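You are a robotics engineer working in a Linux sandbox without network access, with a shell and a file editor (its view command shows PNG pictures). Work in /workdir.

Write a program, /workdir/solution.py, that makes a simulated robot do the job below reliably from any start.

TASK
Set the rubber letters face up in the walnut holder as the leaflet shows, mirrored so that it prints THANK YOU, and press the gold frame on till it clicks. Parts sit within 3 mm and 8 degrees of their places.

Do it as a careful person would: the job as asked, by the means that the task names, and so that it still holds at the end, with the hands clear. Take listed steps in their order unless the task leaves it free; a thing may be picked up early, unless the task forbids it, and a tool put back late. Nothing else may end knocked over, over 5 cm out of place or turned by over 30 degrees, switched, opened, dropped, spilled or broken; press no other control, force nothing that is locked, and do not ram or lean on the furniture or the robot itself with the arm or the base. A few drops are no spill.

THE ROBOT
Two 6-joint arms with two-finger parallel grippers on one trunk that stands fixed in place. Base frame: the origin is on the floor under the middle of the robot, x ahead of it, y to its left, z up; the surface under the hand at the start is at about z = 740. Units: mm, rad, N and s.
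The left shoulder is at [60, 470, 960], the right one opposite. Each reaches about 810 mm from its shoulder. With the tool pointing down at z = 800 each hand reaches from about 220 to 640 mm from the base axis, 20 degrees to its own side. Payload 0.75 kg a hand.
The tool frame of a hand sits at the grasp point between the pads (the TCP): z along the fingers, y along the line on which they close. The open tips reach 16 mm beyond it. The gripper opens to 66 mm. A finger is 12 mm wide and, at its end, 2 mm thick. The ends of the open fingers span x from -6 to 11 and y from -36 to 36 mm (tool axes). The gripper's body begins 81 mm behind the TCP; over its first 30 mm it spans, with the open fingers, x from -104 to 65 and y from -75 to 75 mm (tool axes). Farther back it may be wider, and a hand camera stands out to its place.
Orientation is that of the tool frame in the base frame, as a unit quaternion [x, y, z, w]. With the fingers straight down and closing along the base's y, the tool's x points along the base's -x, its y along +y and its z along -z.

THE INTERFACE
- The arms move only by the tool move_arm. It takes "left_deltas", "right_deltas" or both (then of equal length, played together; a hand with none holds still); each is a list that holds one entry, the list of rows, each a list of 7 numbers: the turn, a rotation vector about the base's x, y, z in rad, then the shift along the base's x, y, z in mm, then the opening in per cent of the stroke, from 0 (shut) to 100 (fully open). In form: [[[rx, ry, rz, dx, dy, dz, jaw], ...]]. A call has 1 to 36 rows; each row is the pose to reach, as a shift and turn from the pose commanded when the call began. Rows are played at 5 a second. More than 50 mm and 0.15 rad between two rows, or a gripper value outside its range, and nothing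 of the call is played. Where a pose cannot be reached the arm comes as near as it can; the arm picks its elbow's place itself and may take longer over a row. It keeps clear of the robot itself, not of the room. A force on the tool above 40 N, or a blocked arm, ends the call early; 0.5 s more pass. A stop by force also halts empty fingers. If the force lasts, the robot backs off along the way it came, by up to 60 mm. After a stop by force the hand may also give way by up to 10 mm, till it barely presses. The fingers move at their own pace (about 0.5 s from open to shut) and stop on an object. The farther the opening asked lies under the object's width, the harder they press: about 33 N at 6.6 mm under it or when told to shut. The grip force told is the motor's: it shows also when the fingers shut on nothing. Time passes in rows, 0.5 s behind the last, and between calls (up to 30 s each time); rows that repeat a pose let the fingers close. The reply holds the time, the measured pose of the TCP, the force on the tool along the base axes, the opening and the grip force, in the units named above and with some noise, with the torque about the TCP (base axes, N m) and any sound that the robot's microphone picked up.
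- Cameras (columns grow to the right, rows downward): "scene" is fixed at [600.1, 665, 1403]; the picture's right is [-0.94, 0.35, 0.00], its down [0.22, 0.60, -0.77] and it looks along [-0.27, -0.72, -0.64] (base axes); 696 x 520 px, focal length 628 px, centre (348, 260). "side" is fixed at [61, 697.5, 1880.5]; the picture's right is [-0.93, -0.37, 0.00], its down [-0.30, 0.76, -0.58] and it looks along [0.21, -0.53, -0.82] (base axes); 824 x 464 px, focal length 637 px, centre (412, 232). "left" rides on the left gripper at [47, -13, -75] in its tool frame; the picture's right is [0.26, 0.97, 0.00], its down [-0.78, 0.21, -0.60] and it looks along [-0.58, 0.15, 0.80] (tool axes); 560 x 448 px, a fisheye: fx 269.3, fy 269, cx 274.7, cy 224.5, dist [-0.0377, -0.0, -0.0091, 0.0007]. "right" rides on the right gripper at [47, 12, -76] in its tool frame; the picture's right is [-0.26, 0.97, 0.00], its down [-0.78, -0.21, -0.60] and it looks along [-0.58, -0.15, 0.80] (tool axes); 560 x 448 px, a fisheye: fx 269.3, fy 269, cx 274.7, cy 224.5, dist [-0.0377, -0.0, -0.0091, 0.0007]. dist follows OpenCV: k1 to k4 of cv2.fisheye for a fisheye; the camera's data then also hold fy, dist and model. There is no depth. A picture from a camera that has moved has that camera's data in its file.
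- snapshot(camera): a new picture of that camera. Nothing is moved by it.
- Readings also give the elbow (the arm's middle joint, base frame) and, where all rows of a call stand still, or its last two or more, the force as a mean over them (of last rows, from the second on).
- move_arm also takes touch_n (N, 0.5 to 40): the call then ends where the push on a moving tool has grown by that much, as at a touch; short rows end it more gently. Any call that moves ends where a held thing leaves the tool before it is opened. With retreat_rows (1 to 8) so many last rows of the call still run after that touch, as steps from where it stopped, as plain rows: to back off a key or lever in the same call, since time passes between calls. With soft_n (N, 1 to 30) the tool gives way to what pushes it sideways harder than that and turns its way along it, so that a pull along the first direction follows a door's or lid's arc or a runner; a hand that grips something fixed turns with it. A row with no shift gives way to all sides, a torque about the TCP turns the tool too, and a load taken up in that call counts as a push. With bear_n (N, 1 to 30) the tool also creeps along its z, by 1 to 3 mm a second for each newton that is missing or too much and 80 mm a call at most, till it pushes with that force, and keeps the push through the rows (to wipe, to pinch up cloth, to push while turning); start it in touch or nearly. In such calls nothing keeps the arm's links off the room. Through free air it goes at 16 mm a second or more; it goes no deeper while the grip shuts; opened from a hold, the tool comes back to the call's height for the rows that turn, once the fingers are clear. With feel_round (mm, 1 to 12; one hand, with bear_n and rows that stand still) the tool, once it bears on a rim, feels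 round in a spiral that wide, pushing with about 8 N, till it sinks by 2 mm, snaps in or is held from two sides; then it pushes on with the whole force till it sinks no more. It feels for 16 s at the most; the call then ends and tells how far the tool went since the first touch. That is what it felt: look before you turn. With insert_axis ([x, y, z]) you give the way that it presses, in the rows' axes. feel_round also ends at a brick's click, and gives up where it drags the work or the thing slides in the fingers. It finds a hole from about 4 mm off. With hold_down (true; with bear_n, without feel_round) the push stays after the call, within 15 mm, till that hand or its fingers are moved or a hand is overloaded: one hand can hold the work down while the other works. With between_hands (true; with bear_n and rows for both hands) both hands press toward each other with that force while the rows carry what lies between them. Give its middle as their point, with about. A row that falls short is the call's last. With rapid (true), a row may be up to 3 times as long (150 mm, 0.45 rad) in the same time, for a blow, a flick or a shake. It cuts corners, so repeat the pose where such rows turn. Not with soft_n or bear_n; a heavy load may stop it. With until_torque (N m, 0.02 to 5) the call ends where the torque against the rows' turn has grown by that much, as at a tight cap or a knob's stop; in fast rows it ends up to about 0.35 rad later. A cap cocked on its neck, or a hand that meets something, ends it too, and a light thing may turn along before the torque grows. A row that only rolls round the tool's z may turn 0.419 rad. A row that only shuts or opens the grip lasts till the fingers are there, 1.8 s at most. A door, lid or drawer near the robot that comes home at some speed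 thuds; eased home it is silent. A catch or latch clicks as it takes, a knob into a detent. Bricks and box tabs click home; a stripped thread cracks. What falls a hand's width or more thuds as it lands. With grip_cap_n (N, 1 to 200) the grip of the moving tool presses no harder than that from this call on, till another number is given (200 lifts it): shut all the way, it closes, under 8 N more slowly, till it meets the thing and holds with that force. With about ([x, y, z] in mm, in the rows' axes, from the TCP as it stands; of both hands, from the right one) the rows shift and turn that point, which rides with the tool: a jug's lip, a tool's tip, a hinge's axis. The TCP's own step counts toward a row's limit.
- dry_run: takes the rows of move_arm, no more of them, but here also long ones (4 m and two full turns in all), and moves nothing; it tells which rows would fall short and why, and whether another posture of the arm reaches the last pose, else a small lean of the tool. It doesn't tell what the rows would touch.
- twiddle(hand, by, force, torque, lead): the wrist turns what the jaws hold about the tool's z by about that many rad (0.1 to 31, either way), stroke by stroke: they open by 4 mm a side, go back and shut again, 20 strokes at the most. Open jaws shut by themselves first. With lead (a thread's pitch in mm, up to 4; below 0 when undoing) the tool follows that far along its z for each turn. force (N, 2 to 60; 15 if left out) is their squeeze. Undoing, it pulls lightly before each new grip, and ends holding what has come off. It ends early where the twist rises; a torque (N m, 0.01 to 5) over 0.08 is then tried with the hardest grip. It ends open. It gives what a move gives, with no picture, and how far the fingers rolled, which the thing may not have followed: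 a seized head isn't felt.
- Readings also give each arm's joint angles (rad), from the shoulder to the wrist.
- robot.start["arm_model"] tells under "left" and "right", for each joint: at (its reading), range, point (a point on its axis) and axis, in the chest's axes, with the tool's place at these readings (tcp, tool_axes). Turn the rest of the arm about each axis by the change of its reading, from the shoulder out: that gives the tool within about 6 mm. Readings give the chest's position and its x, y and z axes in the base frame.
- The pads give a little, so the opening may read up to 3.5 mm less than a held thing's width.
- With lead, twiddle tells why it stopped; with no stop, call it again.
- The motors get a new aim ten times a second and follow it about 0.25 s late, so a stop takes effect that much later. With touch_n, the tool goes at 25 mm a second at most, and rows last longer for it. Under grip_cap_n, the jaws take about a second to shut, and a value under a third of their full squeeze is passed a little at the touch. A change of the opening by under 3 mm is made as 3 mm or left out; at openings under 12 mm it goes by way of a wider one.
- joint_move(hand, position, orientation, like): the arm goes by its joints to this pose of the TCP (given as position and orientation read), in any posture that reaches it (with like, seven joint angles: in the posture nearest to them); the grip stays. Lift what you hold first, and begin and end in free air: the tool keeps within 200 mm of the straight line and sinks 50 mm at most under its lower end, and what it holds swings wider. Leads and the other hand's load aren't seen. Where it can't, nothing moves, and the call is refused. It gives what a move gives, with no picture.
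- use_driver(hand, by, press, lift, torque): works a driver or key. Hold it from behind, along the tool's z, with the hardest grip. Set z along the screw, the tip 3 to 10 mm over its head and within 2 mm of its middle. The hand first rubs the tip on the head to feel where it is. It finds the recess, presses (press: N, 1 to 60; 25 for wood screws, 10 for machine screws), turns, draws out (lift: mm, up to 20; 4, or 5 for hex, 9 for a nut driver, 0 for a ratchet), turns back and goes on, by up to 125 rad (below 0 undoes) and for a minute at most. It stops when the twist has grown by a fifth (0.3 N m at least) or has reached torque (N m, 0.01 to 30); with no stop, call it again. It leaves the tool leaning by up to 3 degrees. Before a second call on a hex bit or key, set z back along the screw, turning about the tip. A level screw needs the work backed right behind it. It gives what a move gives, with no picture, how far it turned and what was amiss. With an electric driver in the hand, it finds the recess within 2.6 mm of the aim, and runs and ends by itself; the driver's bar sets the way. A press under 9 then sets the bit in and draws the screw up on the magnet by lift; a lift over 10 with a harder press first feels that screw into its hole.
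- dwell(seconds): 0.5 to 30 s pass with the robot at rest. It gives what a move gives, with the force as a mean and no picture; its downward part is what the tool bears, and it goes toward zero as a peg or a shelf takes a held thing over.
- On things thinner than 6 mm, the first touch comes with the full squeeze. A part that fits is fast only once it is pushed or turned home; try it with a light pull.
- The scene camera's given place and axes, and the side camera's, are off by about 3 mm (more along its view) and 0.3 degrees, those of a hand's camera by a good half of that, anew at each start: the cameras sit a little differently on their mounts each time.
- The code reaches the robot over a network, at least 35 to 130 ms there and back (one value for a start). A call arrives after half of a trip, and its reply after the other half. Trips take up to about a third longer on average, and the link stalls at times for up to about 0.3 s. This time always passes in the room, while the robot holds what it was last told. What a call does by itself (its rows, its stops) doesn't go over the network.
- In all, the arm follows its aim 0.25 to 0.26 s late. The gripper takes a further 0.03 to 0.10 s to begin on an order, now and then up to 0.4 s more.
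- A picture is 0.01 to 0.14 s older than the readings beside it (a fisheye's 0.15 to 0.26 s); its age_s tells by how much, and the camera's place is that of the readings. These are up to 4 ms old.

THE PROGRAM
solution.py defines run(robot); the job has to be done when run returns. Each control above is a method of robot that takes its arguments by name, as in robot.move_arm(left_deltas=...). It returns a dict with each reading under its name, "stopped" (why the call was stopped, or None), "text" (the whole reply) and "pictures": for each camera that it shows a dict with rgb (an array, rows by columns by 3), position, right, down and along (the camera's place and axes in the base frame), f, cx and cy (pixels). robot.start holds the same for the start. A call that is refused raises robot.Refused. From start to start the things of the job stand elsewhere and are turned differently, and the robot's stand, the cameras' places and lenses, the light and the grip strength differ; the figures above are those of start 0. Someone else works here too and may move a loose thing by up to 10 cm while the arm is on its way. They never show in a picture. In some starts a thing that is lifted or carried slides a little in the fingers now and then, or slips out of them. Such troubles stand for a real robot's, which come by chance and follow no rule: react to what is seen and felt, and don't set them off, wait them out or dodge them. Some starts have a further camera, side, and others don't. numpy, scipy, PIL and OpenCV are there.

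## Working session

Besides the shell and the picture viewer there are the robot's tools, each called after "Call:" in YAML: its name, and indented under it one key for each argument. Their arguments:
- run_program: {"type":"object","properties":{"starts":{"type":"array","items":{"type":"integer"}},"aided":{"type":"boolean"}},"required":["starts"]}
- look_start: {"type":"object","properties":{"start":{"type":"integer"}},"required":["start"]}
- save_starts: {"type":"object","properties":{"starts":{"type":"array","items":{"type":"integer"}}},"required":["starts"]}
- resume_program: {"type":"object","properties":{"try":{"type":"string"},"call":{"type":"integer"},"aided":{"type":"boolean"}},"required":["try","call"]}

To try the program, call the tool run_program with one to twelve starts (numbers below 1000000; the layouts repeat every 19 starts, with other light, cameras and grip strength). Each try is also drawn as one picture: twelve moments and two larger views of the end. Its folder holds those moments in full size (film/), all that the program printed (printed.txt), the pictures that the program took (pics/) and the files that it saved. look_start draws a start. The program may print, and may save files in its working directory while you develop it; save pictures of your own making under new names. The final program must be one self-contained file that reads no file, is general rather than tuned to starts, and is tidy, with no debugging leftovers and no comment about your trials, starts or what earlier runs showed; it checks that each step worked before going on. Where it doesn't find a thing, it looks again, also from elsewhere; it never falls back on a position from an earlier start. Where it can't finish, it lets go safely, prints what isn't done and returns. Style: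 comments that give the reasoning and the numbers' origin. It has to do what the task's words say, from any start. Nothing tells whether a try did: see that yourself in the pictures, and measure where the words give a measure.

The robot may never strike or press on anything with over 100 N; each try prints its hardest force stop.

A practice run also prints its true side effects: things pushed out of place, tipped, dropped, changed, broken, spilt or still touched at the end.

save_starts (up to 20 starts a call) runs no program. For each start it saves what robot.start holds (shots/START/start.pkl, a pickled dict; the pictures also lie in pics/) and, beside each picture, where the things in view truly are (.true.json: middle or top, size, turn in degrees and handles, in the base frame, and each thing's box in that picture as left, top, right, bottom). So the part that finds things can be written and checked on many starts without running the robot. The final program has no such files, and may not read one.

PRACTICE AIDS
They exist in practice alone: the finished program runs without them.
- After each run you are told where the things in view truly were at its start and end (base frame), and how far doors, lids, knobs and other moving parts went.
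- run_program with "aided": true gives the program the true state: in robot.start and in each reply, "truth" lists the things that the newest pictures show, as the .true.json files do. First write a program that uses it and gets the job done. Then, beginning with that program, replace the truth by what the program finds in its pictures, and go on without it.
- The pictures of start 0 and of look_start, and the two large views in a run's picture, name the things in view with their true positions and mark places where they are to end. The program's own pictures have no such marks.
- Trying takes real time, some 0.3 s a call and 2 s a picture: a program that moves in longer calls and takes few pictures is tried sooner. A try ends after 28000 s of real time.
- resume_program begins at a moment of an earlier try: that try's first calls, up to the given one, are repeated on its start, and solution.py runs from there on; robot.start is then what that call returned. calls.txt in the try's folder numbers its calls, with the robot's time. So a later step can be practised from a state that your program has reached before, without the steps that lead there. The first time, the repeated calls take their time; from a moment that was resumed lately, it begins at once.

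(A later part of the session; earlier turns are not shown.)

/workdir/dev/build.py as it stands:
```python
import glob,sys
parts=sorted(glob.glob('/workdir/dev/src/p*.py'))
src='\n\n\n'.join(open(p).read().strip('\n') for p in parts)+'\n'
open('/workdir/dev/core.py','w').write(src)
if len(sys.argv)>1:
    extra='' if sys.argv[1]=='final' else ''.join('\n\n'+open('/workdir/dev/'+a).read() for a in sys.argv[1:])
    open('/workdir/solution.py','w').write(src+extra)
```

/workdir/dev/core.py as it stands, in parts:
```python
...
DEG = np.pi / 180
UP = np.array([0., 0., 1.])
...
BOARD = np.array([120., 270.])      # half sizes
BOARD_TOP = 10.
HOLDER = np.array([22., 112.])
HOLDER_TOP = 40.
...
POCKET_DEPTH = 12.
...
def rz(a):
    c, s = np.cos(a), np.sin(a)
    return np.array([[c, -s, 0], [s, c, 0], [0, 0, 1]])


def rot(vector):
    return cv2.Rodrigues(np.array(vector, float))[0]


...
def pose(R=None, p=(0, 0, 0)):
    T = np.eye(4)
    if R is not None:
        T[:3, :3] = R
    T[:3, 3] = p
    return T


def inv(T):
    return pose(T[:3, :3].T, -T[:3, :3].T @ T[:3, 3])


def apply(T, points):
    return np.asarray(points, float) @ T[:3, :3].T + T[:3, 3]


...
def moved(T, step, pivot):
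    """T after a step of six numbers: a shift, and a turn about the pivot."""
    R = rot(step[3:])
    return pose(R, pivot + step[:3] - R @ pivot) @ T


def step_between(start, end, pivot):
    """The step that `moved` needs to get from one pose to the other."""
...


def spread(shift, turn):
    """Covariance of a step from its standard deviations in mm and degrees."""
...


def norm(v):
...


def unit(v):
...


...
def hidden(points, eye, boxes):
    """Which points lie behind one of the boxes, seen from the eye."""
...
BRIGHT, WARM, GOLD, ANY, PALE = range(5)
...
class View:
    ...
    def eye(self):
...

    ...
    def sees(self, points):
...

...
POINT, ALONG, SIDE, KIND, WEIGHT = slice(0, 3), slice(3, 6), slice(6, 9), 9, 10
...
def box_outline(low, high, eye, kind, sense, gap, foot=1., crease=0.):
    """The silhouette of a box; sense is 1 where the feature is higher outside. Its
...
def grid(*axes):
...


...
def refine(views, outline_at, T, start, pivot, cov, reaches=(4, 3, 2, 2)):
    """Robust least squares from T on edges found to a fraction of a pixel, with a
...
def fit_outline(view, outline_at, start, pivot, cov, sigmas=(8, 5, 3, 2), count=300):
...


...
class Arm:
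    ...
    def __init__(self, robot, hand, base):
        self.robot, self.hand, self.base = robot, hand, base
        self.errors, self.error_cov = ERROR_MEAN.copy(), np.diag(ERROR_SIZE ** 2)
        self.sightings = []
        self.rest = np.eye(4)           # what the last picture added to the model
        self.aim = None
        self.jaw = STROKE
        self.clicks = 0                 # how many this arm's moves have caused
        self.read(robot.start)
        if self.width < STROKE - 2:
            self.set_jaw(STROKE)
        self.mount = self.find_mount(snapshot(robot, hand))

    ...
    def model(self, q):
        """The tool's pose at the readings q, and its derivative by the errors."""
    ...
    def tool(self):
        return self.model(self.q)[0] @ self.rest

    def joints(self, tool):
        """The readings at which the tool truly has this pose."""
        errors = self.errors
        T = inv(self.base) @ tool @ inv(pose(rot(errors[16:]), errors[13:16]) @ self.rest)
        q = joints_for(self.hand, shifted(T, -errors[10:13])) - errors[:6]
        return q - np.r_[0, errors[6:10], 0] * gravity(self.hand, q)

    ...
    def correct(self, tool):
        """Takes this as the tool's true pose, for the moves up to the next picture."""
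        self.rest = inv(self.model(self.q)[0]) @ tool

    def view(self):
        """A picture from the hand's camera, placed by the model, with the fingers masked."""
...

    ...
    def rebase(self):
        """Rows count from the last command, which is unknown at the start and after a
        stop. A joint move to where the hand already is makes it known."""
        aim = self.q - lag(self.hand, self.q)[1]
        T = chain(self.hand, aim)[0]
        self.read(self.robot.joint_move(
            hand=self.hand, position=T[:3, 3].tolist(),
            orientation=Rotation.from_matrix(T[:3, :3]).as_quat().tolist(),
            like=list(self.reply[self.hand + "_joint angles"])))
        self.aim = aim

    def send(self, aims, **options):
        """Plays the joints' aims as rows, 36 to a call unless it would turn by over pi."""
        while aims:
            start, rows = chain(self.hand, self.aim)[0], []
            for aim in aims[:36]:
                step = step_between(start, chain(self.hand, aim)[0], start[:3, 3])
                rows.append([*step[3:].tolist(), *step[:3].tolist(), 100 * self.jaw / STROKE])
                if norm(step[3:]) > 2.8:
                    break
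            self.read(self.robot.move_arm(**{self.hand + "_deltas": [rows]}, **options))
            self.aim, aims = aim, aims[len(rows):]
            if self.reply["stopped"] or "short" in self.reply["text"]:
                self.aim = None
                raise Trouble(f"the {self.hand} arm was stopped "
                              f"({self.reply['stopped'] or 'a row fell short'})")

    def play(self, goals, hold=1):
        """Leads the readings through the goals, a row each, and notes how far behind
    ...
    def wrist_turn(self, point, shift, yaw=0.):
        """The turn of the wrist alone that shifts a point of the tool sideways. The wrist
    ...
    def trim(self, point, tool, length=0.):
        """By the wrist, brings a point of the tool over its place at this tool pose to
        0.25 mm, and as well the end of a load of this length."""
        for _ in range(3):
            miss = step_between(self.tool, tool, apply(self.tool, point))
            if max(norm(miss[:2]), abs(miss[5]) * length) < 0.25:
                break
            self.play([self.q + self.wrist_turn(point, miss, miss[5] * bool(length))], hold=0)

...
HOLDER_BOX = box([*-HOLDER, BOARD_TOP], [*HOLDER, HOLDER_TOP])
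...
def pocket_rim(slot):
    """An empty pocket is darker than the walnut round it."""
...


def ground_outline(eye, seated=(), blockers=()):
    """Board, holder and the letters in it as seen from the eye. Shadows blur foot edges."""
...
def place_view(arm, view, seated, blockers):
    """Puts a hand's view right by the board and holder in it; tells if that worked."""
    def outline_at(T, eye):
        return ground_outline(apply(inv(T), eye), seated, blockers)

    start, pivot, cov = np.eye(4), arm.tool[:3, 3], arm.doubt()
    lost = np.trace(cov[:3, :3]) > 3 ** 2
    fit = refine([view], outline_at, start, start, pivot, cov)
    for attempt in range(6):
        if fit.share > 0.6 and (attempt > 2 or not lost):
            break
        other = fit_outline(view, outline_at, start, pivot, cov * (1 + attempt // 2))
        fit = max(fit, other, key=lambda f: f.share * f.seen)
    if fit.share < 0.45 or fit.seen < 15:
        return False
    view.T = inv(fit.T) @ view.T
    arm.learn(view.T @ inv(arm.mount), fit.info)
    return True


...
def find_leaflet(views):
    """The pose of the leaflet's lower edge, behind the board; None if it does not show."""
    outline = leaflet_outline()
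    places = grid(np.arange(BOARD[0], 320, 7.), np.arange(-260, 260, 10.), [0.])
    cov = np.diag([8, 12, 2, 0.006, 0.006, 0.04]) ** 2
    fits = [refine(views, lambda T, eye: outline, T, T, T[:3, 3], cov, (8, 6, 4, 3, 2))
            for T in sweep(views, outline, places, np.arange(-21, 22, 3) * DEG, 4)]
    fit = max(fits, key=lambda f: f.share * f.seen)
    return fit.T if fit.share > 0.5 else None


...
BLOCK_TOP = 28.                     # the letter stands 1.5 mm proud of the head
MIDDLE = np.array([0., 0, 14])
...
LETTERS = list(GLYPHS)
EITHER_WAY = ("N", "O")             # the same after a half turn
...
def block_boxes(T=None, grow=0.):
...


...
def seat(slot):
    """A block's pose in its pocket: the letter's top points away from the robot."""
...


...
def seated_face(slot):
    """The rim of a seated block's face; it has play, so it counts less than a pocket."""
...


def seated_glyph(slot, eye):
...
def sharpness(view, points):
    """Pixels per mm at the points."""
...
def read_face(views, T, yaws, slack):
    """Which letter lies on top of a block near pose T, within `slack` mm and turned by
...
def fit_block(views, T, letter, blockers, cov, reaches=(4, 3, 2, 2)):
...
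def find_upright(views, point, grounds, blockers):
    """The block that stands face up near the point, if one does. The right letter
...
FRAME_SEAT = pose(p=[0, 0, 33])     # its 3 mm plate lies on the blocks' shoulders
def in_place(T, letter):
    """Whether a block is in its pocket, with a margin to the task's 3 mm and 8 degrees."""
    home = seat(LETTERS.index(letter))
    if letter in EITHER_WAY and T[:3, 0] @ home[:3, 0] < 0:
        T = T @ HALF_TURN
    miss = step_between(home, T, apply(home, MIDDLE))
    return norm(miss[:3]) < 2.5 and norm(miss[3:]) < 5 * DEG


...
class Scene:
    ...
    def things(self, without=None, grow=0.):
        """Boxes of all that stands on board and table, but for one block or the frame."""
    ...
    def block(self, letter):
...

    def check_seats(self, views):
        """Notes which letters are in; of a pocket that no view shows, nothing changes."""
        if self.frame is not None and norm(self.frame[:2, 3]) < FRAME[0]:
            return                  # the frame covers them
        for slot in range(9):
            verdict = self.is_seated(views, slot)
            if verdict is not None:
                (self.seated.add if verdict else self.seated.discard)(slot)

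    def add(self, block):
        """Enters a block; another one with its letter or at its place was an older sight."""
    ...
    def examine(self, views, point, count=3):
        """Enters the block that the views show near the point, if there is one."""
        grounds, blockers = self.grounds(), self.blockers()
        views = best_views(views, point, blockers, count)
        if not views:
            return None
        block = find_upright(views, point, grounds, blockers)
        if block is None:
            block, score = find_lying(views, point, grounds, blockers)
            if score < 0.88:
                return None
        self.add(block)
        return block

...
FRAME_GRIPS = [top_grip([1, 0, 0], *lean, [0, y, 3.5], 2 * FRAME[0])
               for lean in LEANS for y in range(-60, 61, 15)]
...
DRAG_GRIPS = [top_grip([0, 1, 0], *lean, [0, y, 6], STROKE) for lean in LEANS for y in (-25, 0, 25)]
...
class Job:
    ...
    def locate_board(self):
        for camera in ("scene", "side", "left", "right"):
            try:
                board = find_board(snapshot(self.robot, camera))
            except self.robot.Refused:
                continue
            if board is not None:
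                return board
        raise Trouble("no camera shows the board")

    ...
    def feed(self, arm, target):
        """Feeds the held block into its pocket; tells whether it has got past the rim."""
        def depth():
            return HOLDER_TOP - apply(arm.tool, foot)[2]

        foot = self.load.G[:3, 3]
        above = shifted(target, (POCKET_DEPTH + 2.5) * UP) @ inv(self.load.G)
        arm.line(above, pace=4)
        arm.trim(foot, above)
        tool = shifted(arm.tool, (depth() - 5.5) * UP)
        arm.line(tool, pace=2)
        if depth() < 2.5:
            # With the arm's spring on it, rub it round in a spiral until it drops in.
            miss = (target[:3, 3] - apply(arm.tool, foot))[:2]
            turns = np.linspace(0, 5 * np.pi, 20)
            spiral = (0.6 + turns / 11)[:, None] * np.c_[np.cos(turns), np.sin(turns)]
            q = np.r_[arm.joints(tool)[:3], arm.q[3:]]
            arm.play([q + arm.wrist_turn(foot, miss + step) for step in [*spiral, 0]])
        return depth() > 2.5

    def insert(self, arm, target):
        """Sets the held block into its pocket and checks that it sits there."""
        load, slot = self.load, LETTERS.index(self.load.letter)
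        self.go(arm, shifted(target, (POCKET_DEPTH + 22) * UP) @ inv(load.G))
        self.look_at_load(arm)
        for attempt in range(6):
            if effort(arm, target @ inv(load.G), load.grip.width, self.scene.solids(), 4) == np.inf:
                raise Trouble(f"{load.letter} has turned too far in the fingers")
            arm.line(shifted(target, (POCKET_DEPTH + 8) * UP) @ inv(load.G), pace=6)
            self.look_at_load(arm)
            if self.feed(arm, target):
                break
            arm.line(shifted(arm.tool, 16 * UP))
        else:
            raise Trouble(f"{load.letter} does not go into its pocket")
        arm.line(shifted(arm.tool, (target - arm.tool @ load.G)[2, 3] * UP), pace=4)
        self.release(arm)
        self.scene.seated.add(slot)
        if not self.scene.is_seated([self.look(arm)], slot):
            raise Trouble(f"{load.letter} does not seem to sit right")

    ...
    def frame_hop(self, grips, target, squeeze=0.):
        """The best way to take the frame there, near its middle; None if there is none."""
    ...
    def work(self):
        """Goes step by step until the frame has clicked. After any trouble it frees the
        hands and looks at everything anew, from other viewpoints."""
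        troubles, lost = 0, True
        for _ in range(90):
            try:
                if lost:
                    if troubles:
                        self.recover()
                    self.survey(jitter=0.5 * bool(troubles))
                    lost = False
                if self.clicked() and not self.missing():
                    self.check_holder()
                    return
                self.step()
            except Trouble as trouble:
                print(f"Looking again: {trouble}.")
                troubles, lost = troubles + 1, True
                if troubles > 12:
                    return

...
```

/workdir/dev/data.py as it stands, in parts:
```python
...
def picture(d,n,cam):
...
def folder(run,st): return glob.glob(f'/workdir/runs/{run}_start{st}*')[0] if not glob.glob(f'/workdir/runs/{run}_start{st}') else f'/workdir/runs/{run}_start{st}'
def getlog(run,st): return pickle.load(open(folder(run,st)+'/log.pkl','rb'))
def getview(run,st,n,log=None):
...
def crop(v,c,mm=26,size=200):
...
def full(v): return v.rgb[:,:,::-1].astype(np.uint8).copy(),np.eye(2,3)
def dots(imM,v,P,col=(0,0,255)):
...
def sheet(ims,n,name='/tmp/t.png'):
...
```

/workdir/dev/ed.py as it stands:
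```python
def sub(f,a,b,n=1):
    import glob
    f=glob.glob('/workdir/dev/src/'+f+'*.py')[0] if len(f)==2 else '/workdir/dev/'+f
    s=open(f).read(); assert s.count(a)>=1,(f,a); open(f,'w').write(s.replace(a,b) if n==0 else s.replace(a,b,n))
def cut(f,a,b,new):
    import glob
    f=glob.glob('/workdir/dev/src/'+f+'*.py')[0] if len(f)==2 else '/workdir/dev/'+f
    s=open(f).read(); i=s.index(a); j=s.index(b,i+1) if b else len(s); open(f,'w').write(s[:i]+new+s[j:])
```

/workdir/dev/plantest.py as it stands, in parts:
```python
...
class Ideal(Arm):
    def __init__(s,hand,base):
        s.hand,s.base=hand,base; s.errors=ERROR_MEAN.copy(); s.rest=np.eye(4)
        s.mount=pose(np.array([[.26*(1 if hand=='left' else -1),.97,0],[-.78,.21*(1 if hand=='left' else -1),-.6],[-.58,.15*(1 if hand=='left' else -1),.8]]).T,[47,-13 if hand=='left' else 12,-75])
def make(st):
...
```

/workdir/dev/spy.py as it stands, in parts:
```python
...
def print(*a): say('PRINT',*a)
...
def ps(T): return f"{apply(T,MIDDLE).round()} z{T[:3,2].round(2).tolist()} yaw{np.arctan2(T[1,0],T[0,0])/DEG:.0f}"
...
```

```bash
cd /workdir/dev && cat > u4.py <<'E'
from data import *
import re
rows=[]; res=[]
for st in (1,3,5,7,8,10,11,13,14,15,17,18):
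    log=getlog('016',st); P=[e for e in log if e[0]=='play']; L=[e for e in log if e[0]=='look']
    for line in open(folder('016',st)+'/out.txt'):
        m=re.match(r'(\d+)   feed (\w+) calls (\d+)',line)
        if not m: continue
        end=int(m[1]); ps=[e for e in P if end-int(m[3])<e[1]<=end]
        G=[e for e in L if e[1]<=end][-1][8]
        f=lambda e:(lambda p:np.r_[p[0],(p[1]+11.5)%23-11.5,40-p[2]].round(1))((e[7]@G)[:3,3])
        tr=[e for e in ps[1:] if len(e[4])==1 and np.allclose(e[4][0][:3],e[3][:3])]
        dn=ps[1+len(tr)]
        res.append(np.r_[st,len(tr),f(ps[0]),f(([ps[0]]+tr)[-1]),f(dn),len(ps[-1][4])==21])
        for k,e in enumerate(tr): rows.append(np.r_[st,k,f(e)[2],(e[4][0]-e[3])[3:]*1e3,(e[6]-e[3])*1e3])
res=np.array(res); rows=np.array(rows)
print('mean',res.mean(0)[1:],'\nstd',res.std(0)[1:])
print('ok',res[res[:,-1]==0].mean(0)[1:],'\nstd',res[res[:,-1]==0].std(0)[1:])
print('depth after line pct',np.percentile(res[:,4],[0,10,50,90,100]))
for st in np.unique(rows[:,0]):
    r=rows[(rows[:,0]==st)&(rows[:,2]<-1)]; s=''
    for j in range(2):
        w=r[:,3+j]; d=r[:,9+j]; big=abs(w)>1.5
        s+=' j%d short by %.1f±%.1f (n%d)'%(4+j,((w-d)*np.sign(w))[big].mean(),((w-d)*np.sign(w))[big].std(),big.sum())
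    print(int(st),s,'others',r[:,6:9].std(0))
E
python3 u4.py
```

```text
mean [ 2.59  0.02  0.03 -2.1  -0.07 -0.03 -1.2   0.03 -0.07  4.98  0.18] 
std [0.98 0.79 0.76 1.56 0.57 0.59 2.04 0.71 0.7  2.09 0.38]
ok [ 2.5   0.04  0.01 -2.14 -0.21 -0.1  -1.26 -0.21 -0.18  5.85  0.  ] 
std [1.06 0.8  0.79 1.62 0.5  0.54 2.11 0.42 0.56 1.04 0.  ]
depth after line pct [-6.7  -4.4  -2.1  -0.49  1.5 ]
1  j4 short by -0.1±2.3 (n8) j5 short by 1.8±3.7 (n14) others [0.58 2.12 4.64]
3  j4 short by 0.8±1.5 (n6) j5 short by 1.7±3.5 (n9) others [0.8  2.45 5.03]
5  j4 short by 1.2±2.8 (n12) j5 short by 1.2±2.3 (n9) others [0.46 2.33 4.  ]
7  j4 short by 2.2±0.6 (n9) j5 short by 1.5±1.5 (n4) others [0.76 0.61 0.79]
8  j4 short by 2.5±1.1 (n6) j5 short by 1.7±2.7 (n4) others [0.38 1.26 0.83]
10  j4 short by 0.1±3.2 (n3) j5 short by 1.7±1.3 (n3) others [0.44 1.4  2.46]
11  j4 short by 2.0±1.7 (n4) j5 short by 2.3±2.5 (n8) others [0.28 1.68 2.88]
13  j4 short by 0.5±2.5 (n3) j5 short by 1.4±0.7 (n2) others [0.42 1.05 1.64]
14  j4 short by 2.4±1.1 (n8) j5 short by 2.5±1.3 (n8) others [0.39 0.4  1.36]
15  j4 short by 1.5±0.0 (n1) j5 short by 1.4±1.6 (n3) others [0.02 0.05 2.28]
17  j4 short by 1.6±4.4 (n5) j5 short by 3.4±1.7 (n7) others [0.63 1.06 2.48]
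18  j4 short by 1.8±2.2 (n11) j5 short by 1.6±3.0 (n11) others [0.99 2.52 4.03]
```

```bash
cd /workdir/dev && cat > u5.py <<'E'
from data import *
ims=[]
for st in (1,3,5,7,8,10,11,13,14,15,17,18):
    log=getlog('016',st); L=[e for e in log if e[0]=='look']; bad=[e for e in L if not e[6]]
    s=f'{st} {len(bad)}/{len(L)}:'
    for e in bad[:6]:
        v=getview('016',st,e[1],log); sc=v.scene
        bl=sc.things(grow=1.5)
        oa=lambda T,eye: ground_outline(apply(inv(T),eye),sc.seated,bl)
        I=np.eye(4); p=v.tool[:3,3]
        f0=refine([v],oa,I,I,p,spread(1,.25))
        f=max((fit_outline(v,oa,I,p,spread(3,.6)) for _ in range(2)),key=lambda f:f.share*f.seen)
        s+=f' [{e[1]} seen{f0.seen:.0f} {f0.share:.2f}>{f.share:.2f} d{norm(step_between(I,f.T,p)[:3]):.1f}]'
        if f.seen>30 and len(ims)<12:
            im=dots(full(v),v,apply(f.T,oa(f.T,v.eye)[:,POINT]))[0]; cv2.putText(im,f'{st} {e[1]}',(5,30),0,1,(0,255,0),2); ims.append(cv2.resize(im,None,fx=.7,fy=.7))
    print(s)
sheet(ims,4)
E
python3 u5.py
```

```text
1 3/97: [301 seen139 0.33>0.36 d1.2] [303 seen156 0.40>0.44 d1.9] [314 seen89 0.42>0.46 d2.9]
3 0/116:
5 4/90: [236 seen9 0.61>0.67 d0.2] [241 seen180 0.40>0.40 d0.8] [245 seen169 0.42>0.42 d0.8] [296 seen172 0.44>0.45 d1.0]
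7 0/84:
8 1/88: [123 seen9 0.87>0.88 d0.8]
10 2/231: [70 seen14 0.67>0.69 d0.9] [76 seen113 0.41>0.45 d2.7]
11 2/84: [245 seen183 0.12>0.41 d7.9] [253 seen115 0.41>0.44 d1.8]
13 8/222: [240 seen228 0.40>0.44 d3.4] [353 seen224 0.45>0.43 d4.4] [416 seen243 0.42>0.43 d4.3] [461 seen103 0.40>0.45 d3.1] [466 seen20 0.27>0.44 d1.9] [468 seen10 0.35>0.42 d1.0]
14 8/123: [47 seen11 0.34>0.40 d0.7] [356 seen7 0.77>0.82 d0.9] [359 seen0 0.00>0.00 d0.0] [363 seen198 0.44>0.39 d2.8] [365 seen158 0.37>0.42 d3.6] [367 seen118 0.34>0.36 d1.2]
15 1/85: [141 seen68 0.37>0.48 d3.0]
17 1/85: [121 seen10 0.72>0.85 d1.0]
18 2/95: [81 seen58 0.36>0.39 d1.7] [85 seen77 0.42>0.42 d1.9]
```

View /tmp/t.png

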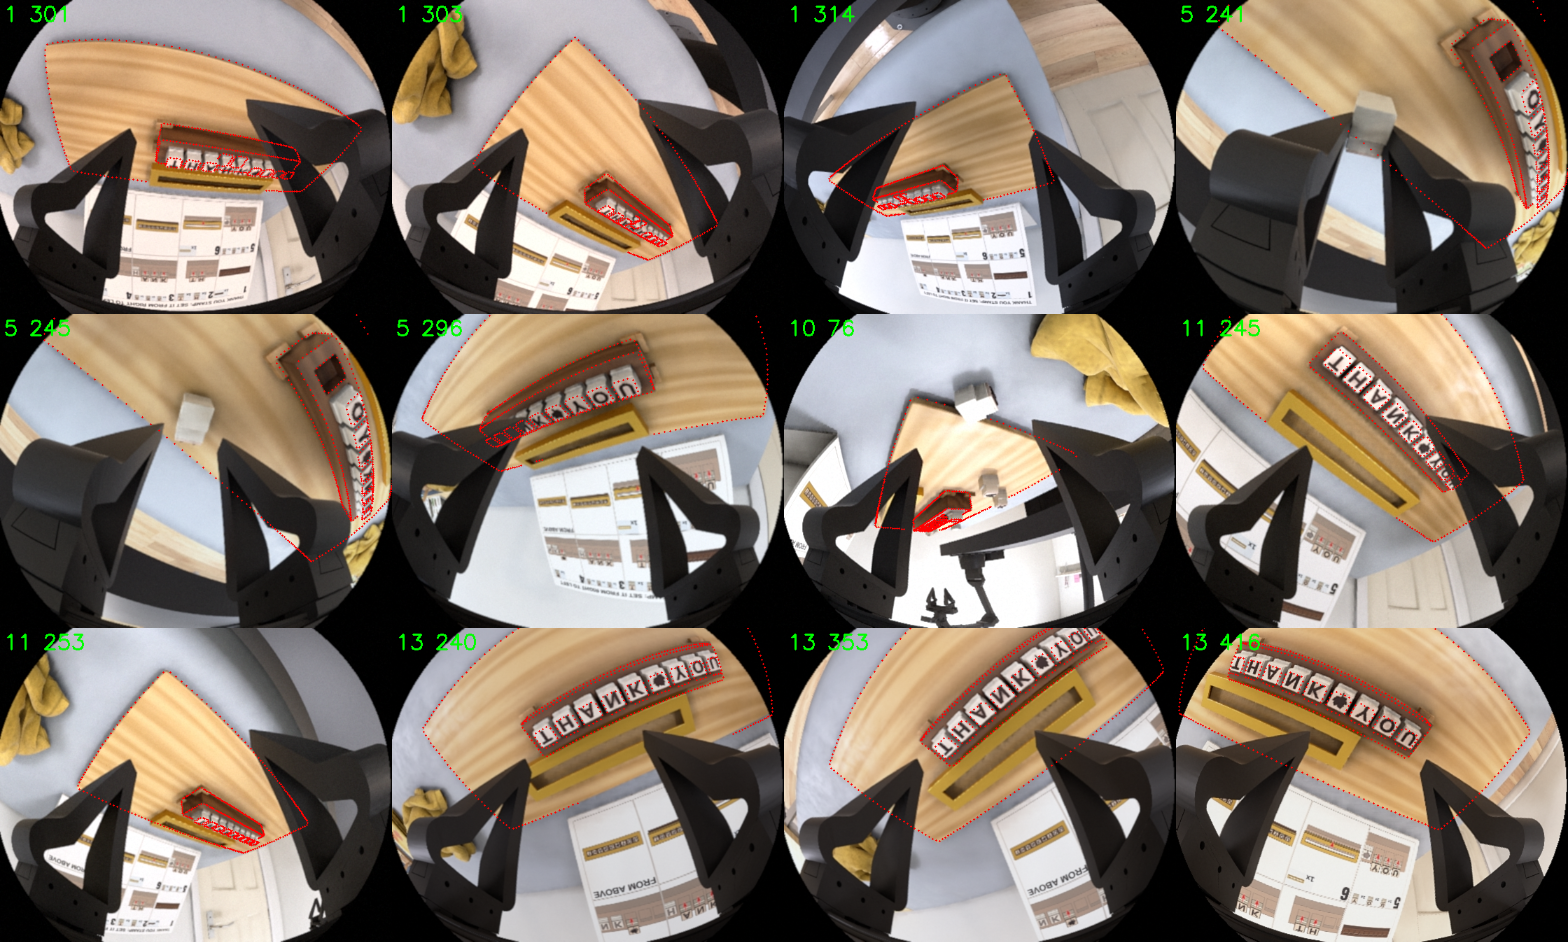

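```bash
cd /workdir/dev && cat > u6.py <<'E'
from data import *
import core
def outl(eye,seated,bl,w,wr):
    parts=[box_outline([*-HOLDER, BOARD_TOP], [*HOLDER, HOLDER_TOP], eye, BRIGHT, 1, 4, 0.3, 0.5),box_outline([*-BOARD, 0], [*BOARD, BOARD_TOP], eye, WARM, -1, 8, 0.3)]
    for s in range(9):
        if s not in seated: parts.append(pocket_rim(s)); continue
        if w and unit(eye-apply(seat(s),[0,0,28]))[2]>0.35:
            g=seated_glyph(s,eye); g[:,WEIGHT]*=w; parts.append(g)
        if wr: parts.append(seated_face(s))
    o=np.concatenate(parts); bl=[(HOLDER_BOX[0], HOLDER_BOX[1] - 0.1), *bl]
    return o[~hidden(o[:, POINT], eye, bl)]
I=np.eye(4)
for st in (1,5,11,13,14,18):
    log=getlog('016',st); L=[e for e in log if e[0]=='look' and len(e[10])>=5 and (e[8] is None or e[5]<30) and (e[11] is None or abs(e[11][0,3])>30)][:40:2]
    R=[]
    for e in L:
        v=getview('016',st,e[1],log); sc=v.scene; bl=sc.things(grow=1.5); p=v.tool[:3,3]; r=[]
        for w,wr in ((0,1),(0.4,0)):
            f=refine([v],lambda T,eye: outl(apply(inv(T),eye),sc.seated,bl,w,wr),I,I,p,spread(1.5,.3)); r+=[f.share,*step_between(I,f.T,p)[:3]]
        R.append(r)
    R=np.array(R); print(st,len(R),'share',np.percentile(R[:,0],[0,25,50]),np.percentile(R[:,4],[0,25,50]),'diff',(R[:,5:]-R[:,1:4]).mean(0),(R[:,5:]-R[:,1:4]).std(0))
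E
python3 u6.py
```

```text
1 17 share [0.41 0.58 0.6 ] [0.42 0.58 0.61] diff [-0.04 -0.12  0.17] [0.09 0.32 0.16]
5 18 share [0.42 0.56 0.61] [0.37 0.54 0.59] diff [-0.05  0.06  0.4 ] [0.1  0.21 0.47]
11 15 share [0.15 0.54 0.6 ] [0.15 0.55 0.59] diff [-0.04 -0.32  0.25] [0.11 0.76 0.51]
13 20 share [0.4  0.54 0.6 ] [0.44 0.55 0.62] diff [-0.07  0.    0.13] [0.2  0.13 0.32]
14 17 share [0.35 0.54 0.6 ] [0.34 0.53 0.56] diff [-0.03 -0.07  0.3 ] [0.1  0.19 0.47]
18 17 share [0.51 0.61 0.65] [0.55 0.61 0.65] diff [-0.05 -0.05  0.36] [0.06 0.14 0.34]
```

```bash
cd /workdir/dev && cat > u7.py <<'E'
from data import *
def seated(sc,views,slot):
    T, letter = seat(slot), LETTERS[slot]
    top = apply(T, BLOCK_TOP * UP)
    views = sorted((view for view in views if view.sees(top + grid([-8, 8], [-8, 8], [0])).all() and unit(view.eye - top)[2] > 0.5), key=lambda v: -sharpness(v, top))[:3]
    if not views: return '-'
    match, read, face = read_face(views, T, np.arange(4) * np.pi / 2, 2.5)
    others = [b for s in range(9) if s != slot for b in block_boxes(seat(s))]
    fit = fit_block(views, T, letter, [HOLDER_BOX] + others, spread([1, 1, 3], 3))
    d=step_between(T,fit.T,apply(T,MIDDLE))
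    return f'{letter} nv{len(views)} el{unit(views[0].eye-top)[2]:.1f} m{match:.2f} {read} sh{fit.share:.2f} {d[:3].round(1)} {(d[3:]/DEG).round(1)}'
ims=[]
for st,n,slots,k in ((1,295,(3,4),2),(14,351,(0,1,2,3),2),(15,229,(4,),2),(18,289,(8,),1)):
    log=getlog('016',st); L=[e for e in log if e[0]=='look' and e[1]<=n][-k:]
    vs=[getview('016',st,e[1],log) for e in L]
    for s in slots:
        print(st,seated(None,vs,s))
        if k>1: print('     ',seated(None,vs[:1],s),'|',seated(None,vs[1:],s))
    for v in vs:
        im=crop(v,np.array([0,(np.mean(slots)-4)*23,56]),60,300)
        ims.append(dots(im,v,np.concatenate([seated_glyph(s,v.eye)[:,POINT] for s in range(9)]))[0])
sheet(ims,4)
E
python3 u7.py
```

```text
1 N nv2 el0.9 m0.73 N sh0.59 [ 0.1 -0.2  1.9] [ 0.1 -0.7 -0.6]
      N nv1 el0.7 m0.95 N sh0.63 [-0.2 -0.5  1.7] [ 1.2 -1.  -0.4] | N nv1 el0.9 m0.97 N sh0.70 [0.1 0.4 0.6] [-0.2 -0.3 -0.3]
1 K nv2 el0.9 m0.72 K sh0.60 [-0.1 -0.3  1.8] [-0.1 -0.5 -0.5]
      K nv1 el0.8 m0.94 K sh0.71 [-0.3 -0.5  1.5] [ 0.6 -0.8 -0.4] | K nv1 el0.9 m0.96 K sh0.68 [-0.   0.5  0.5] [-0.5  0.4  0.7]
14 T nv2 el0.9 m0.84 T sh0.61 [-0.7  0.7  3.3] [-0.  -0.8  1. ]
      T nv1 el0.8 m0.97 T sh0.81 [-0.3 -0.5  2. ] [ 1.4 -0.1  0.7] | T nv1 el0.9 m0.95 T sh0.76 [-0.6 -0.4 -0.4] [1.3 1.4 0.2]
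14 H nv2 el0.9 m0.80 H sh0.63 [-0.9  1.1  3.5] [-0.1 -0.4  0.5]
      H nv1 el0.8 m0.97 H sh0.77 [-0.2 -0.5  1.4] [ 1.4 -0.2  0.1] | H nv1 el0.9 m0.96 H sh0.75 [-0.4 -0.  -0.5] [-0.1  0.9 -0.1]
14 A nv2 el1.0 m0.84 A sh0.62 [-0.9  0.5  3.3] [ 0.2 -0.6  0.8]
      A nv1 el0.9 m0.95 A sh0.71 [-0.3 -0.7  1.3] [ 1.5 -0.2  0.6] | A nv1 el1.0 m0.97 A sh0.77 [-0.7 -0.2 -0.7] [0.1 2.  0.1]
14 N nv2 el1.0 m0.88 N sh0.70 [-0.6  0.1  2.9] [ 0.3 -0.5  0.3]
      N nv1 el0.9 m0.95 N sh0.70 [-0.  -0.7  1.1] [ 0.8 -0.   0.4] | N nv1 el1.0 m0.98 N sh0.80 [-0.7 -0.   0.7] [-0.1  1.9 -0. ]
15 K nv2 el1.0 m0.94 K sh0.78 [-0.3  0.2  3.4] [-0.3 -0.1 -0.5]
      K nv1 el1.0 m0.97 K sh0.87 [-0.2 -0.   2.3] [-0.2 -0.  -0.2] | K nv1 el1.0 m0.98 K sh0.79 [-0.2  0.3  1.8] [-0.6  0.2 -0.7]
18 U nv1 el1.0 m0.97 U sh0.70 [ 0.4 -0.4  2.6] [-0.1 -0.2  1. ]
```

View /tmp/t.png

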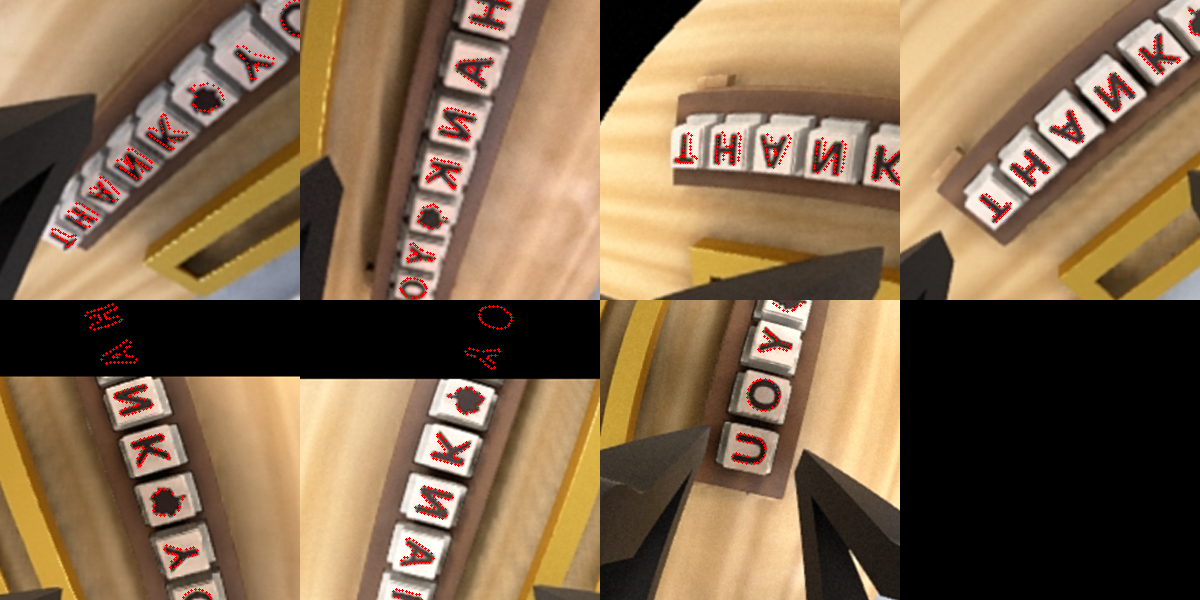

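```bash
cd /workdir/dev && cat > /tmp/e.py <<'E'
import sys; sys.path.insert(0,'/workdir/dev')
from ed import *
sub('p8','''    """Whether a block is in its pocket, with a margin to the task's 3 mm and 8 degrees."""''',
'''    """Whether a block is in its pocket, with a margin to the task's 3 mm and 8 degrees.
    Heights are hard to see, but one that has not dropped in stands 12 mm too high."""''')
sub('p8','return norm(miss[:3]) < 2.5 and norm(miss[3:]) < 5 * DEG','return norm(miss[:2]) < 2.5 and miss[2] < 5 and norm(miss[3:]) < 5 * DEG')
cut('p8','        if not views:\n            return None\n        match, read','    def check_seats','''        others = [HOLDER_BOX] + [b for s in self.seated - {slot} for b in block_boxes(seat(s))]

        def shows_it(view):
            match, read, face = read_face([view], T, np.arange(4) * np.pi / 2, 2.5)
            turned = letter not in EITHER_WAY + ("H",) and face[:3, 0] @ T[:3, 0] < 0.5
            fit = fit_block([view], T, letter, others, spread([1, 1, 3], 3))
            return (match > 0.75 and read == letter and not turned
                    and fit.share > 0.4 and in_place(fit.T, letter))

        return any(map(shows_it, views)) if views else None

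''')
sub('p8','key=lambda v: -sharpness(v, top))[:3]','key=lambda v: -sharpness(v, top))[:2]')
sub('p8','''            if score < 0.88:
                return None
        self.add(block)
        return block''','''            block = (find_upright(views, block.middle, grounds, blockers)
                     or (block if score > 0.88 else None))
        if block:
            self.add(block)
        return block''')
sub('p8','return fit.T if fit.share > 0.5 else None','return fit.T if fit.share > 0.5 and fit.seen > 60 else None')
sub('p5','''        other = fit_outline(view, outline_at, start, pivot, cov * (1 + attempt // 2))''',
'''        # The board lies loose, so it may have been nudged since the last picture.
        other = fit_outline(view, outline_at, start, pivot, cov + attempt * spread(1.2, 0.25))''')
sub('p5','if fit.share < 0.45 or fit.seen < 15:','if fit.share < 0.37 or fit.seen < 15:')
sub('p4','self.rest = np.eye(4)           # what the last picture added to the model','self.rest = np.zeros(6)         # the step that the last picture added to the model')
sub('p4','''        return self.model(self.q)[0] @ self.rest
''','''        T = self.model(self.q)[0]
        return moved(T, self.rest, T[:3, 3])
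''')
sub('p4','''        T = inv(self.base) @ tool @ inv(pose(rot(errors[16:]), errors[13:16]) @ self.rest)
''','''        T = moved(tool, -self.rest, tool[:3, 3])
        T = inv(self.base) @ T @ inv(pose(rot(errors[16:]), errors[13:16]))
''')
sub('p4','''        self.rest = inv(self.model(self.q)[0]) @ tool
''','''        T = self.model(self.q)[0]
        self.rest = step_between(T, tool, T[:3, 3])
''')
cut('p4','        self.read(self.robot.joint_move(','    def send','''        try:
            self.read(self.robot.joint_move(
                hand=self.hand, position=T[:3, 3].tolist(),
                orientation=Rotation.from_matrix(T[:3, :3]).as_quat().tolist(),
                like=list(self.reply[self.hand + "_joint angles"])))
            self.aim = aim
        except self.robot.Refused:
            self.aim = self.q           # a stop leaves the command at the measured pose

''')
sub('p4','''        0.25 mm, and as well the end of a load of this length."""''','''        0.25 mm, and as well the end of a load of this length. Such small turns fall
        about 0.25 mm short."""''')
sub('p4','''            self.play([self.q + self.wrist_turn(point, miss, miss[5] * bool(length))], hold=0)''',
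'''            shift = miss[:2] + 0.25 * unit(miss[:2])
            self.play([self.q + self.wrist_turn(point, shift, miss[5] * bool(length))], hold=0)''')
sub('pa','(POCKET_DEPTH + 2.5) * UP','(POCKET_DEPTH + 4) * UP')
sub('pa','(POCKET_DEPTH + 8) * UP','(POCKET_DEPTH + 9) * UP')
cut('pa','        if depth() < 2.5:','    def insert','''        # On the rim, it is rubbed round in a spiral with the arm's spring on it, a few
        # rows at a time: once it has dropped in, it would drag the board along.
        miss = (target[:3, 3] - apply(arm.tool, foot))[:2]
        turns = np.linspace(0, 6 * np.pi, 24)
        spiral = (0.6 + turns / 11)[:, None] * np.c_[np.cos(turns), np.sin(turns)]
        q = np.r_[arm.joints(tool)[:3], arm.q[3:]]
        for goals in np.split(np.array([q + arm.wrist_turn(foot, miss + step) for step in spiral]), 6):
            if depth() < 2.5:
                arm.play(goals, hold=0)
        return depth() > 2.5

''')
sub('pa','for camera in ("scene", "side", "left", "right"):','for camera in ("scene", "side", "left", "right") * 2:')
sub('pa','''            except Trouble as trouble:
                print(f"Looking''','''            except (Trouble, self.robot.Refused) as trouble:
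                print(f"Looking''')
sub('pa','''            except Trouble as trouble:
                print(f"While''','''            except (Trouble, self.robot.Refused) as trouble:
                print(f"While''')
sub('plantest.py','s.rest=np.eye(4)','s.rest=np.zeros(6)')
E
python3 /tmp/e.py && python3 build.py spy.py && cat > u8.py <<'E'
from data import *
from plantest import make
import plantest
# drag grips for the moved frame of layout 13 and for others close to the holder
for st in (13,0,1,2,3,4,5,6):
    sc,arms=make(st); sc.blocks=[]; sc.seated=set(range(9)); j=Job.__new__(Job); j.scene,j.arms=sc,arms; s=''
    for x,y,yaw in ((56,-56,0),(56,0,0),(56,80,0),(62,30,5),(105,0,0),(105,90,10),(85,-100,0),(-60,0,0)):
        sc.frame=pose(rz(yaw*DEG),[x,y,10]); h=j.frame_hop(FRAME_GRIPS,FRAME_SEAT); k='g'
        if h is None: h=j.frame_hop(DRAG_GRIPS,pose(p=[np.copysign(80,x),y,10]),1.5); k='d'
        s+=' NONE' if h is None else f' {k}{h.arm.hand[0]}{h.grip.tilt/DEG:.0f}/{h.cost:.1f}'
    print(st,(-arms[0].base[:2,3]).round(),s)
E
python3 u8.py
```

```text
13 [420. -15.]  dr8/0.2 dr16/0.8 gl8/2.1 dl16/0.7 gr24/1.4 gl16/0.4 gr8/0.3 dl0/0.0
0 [420.  35.]  dr16/0.7 dl16/0.6 gl0/2.0 dl16/0.3 gl24/1.0 gl8/0.2 gr16/0.5 dl0/0.0
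1 [420. -65.]  dr8/0.1 dr16/0.3 gl8/2.2 dr16/0.6 gr16/0.5 gl24/0.9 gr8/0.2 dr8/0.1
2 [ 420. -115.]  dr8/0.1 dr0/0.1 gl24/2.7 dr8/0.1 gr8/0.3 gl32/1.8 gr0/0.2 dr0/0.0
3 [420.  35.]  dr16/0.7 dl8/0.6 gl8/2.0 dl8/0.3 gl24/0.9 gl8/0.3 gr16/0.5 dl0/0.1
4 [420. -65.]  dr8/0.1 dr8/0.2 gl8/2.1 dr16/0.7 gr16/0.7 gl24/0.9 gr0/0.2 dr8/0.1
5 [ 420. -115.]  dr8/0.1 dr0/0.1 gl24/2.6 dr8/0.1 gr8/0.3 gl32/1.8 gr0/0.2 dr0/0.0
6 [420.  35.]  dr24/0.7 dl16/0.5 gl0/2.0 dl8/0.3 gl24/1.0 gl8/0.3 gr16/0.6 dl8/0.1
```

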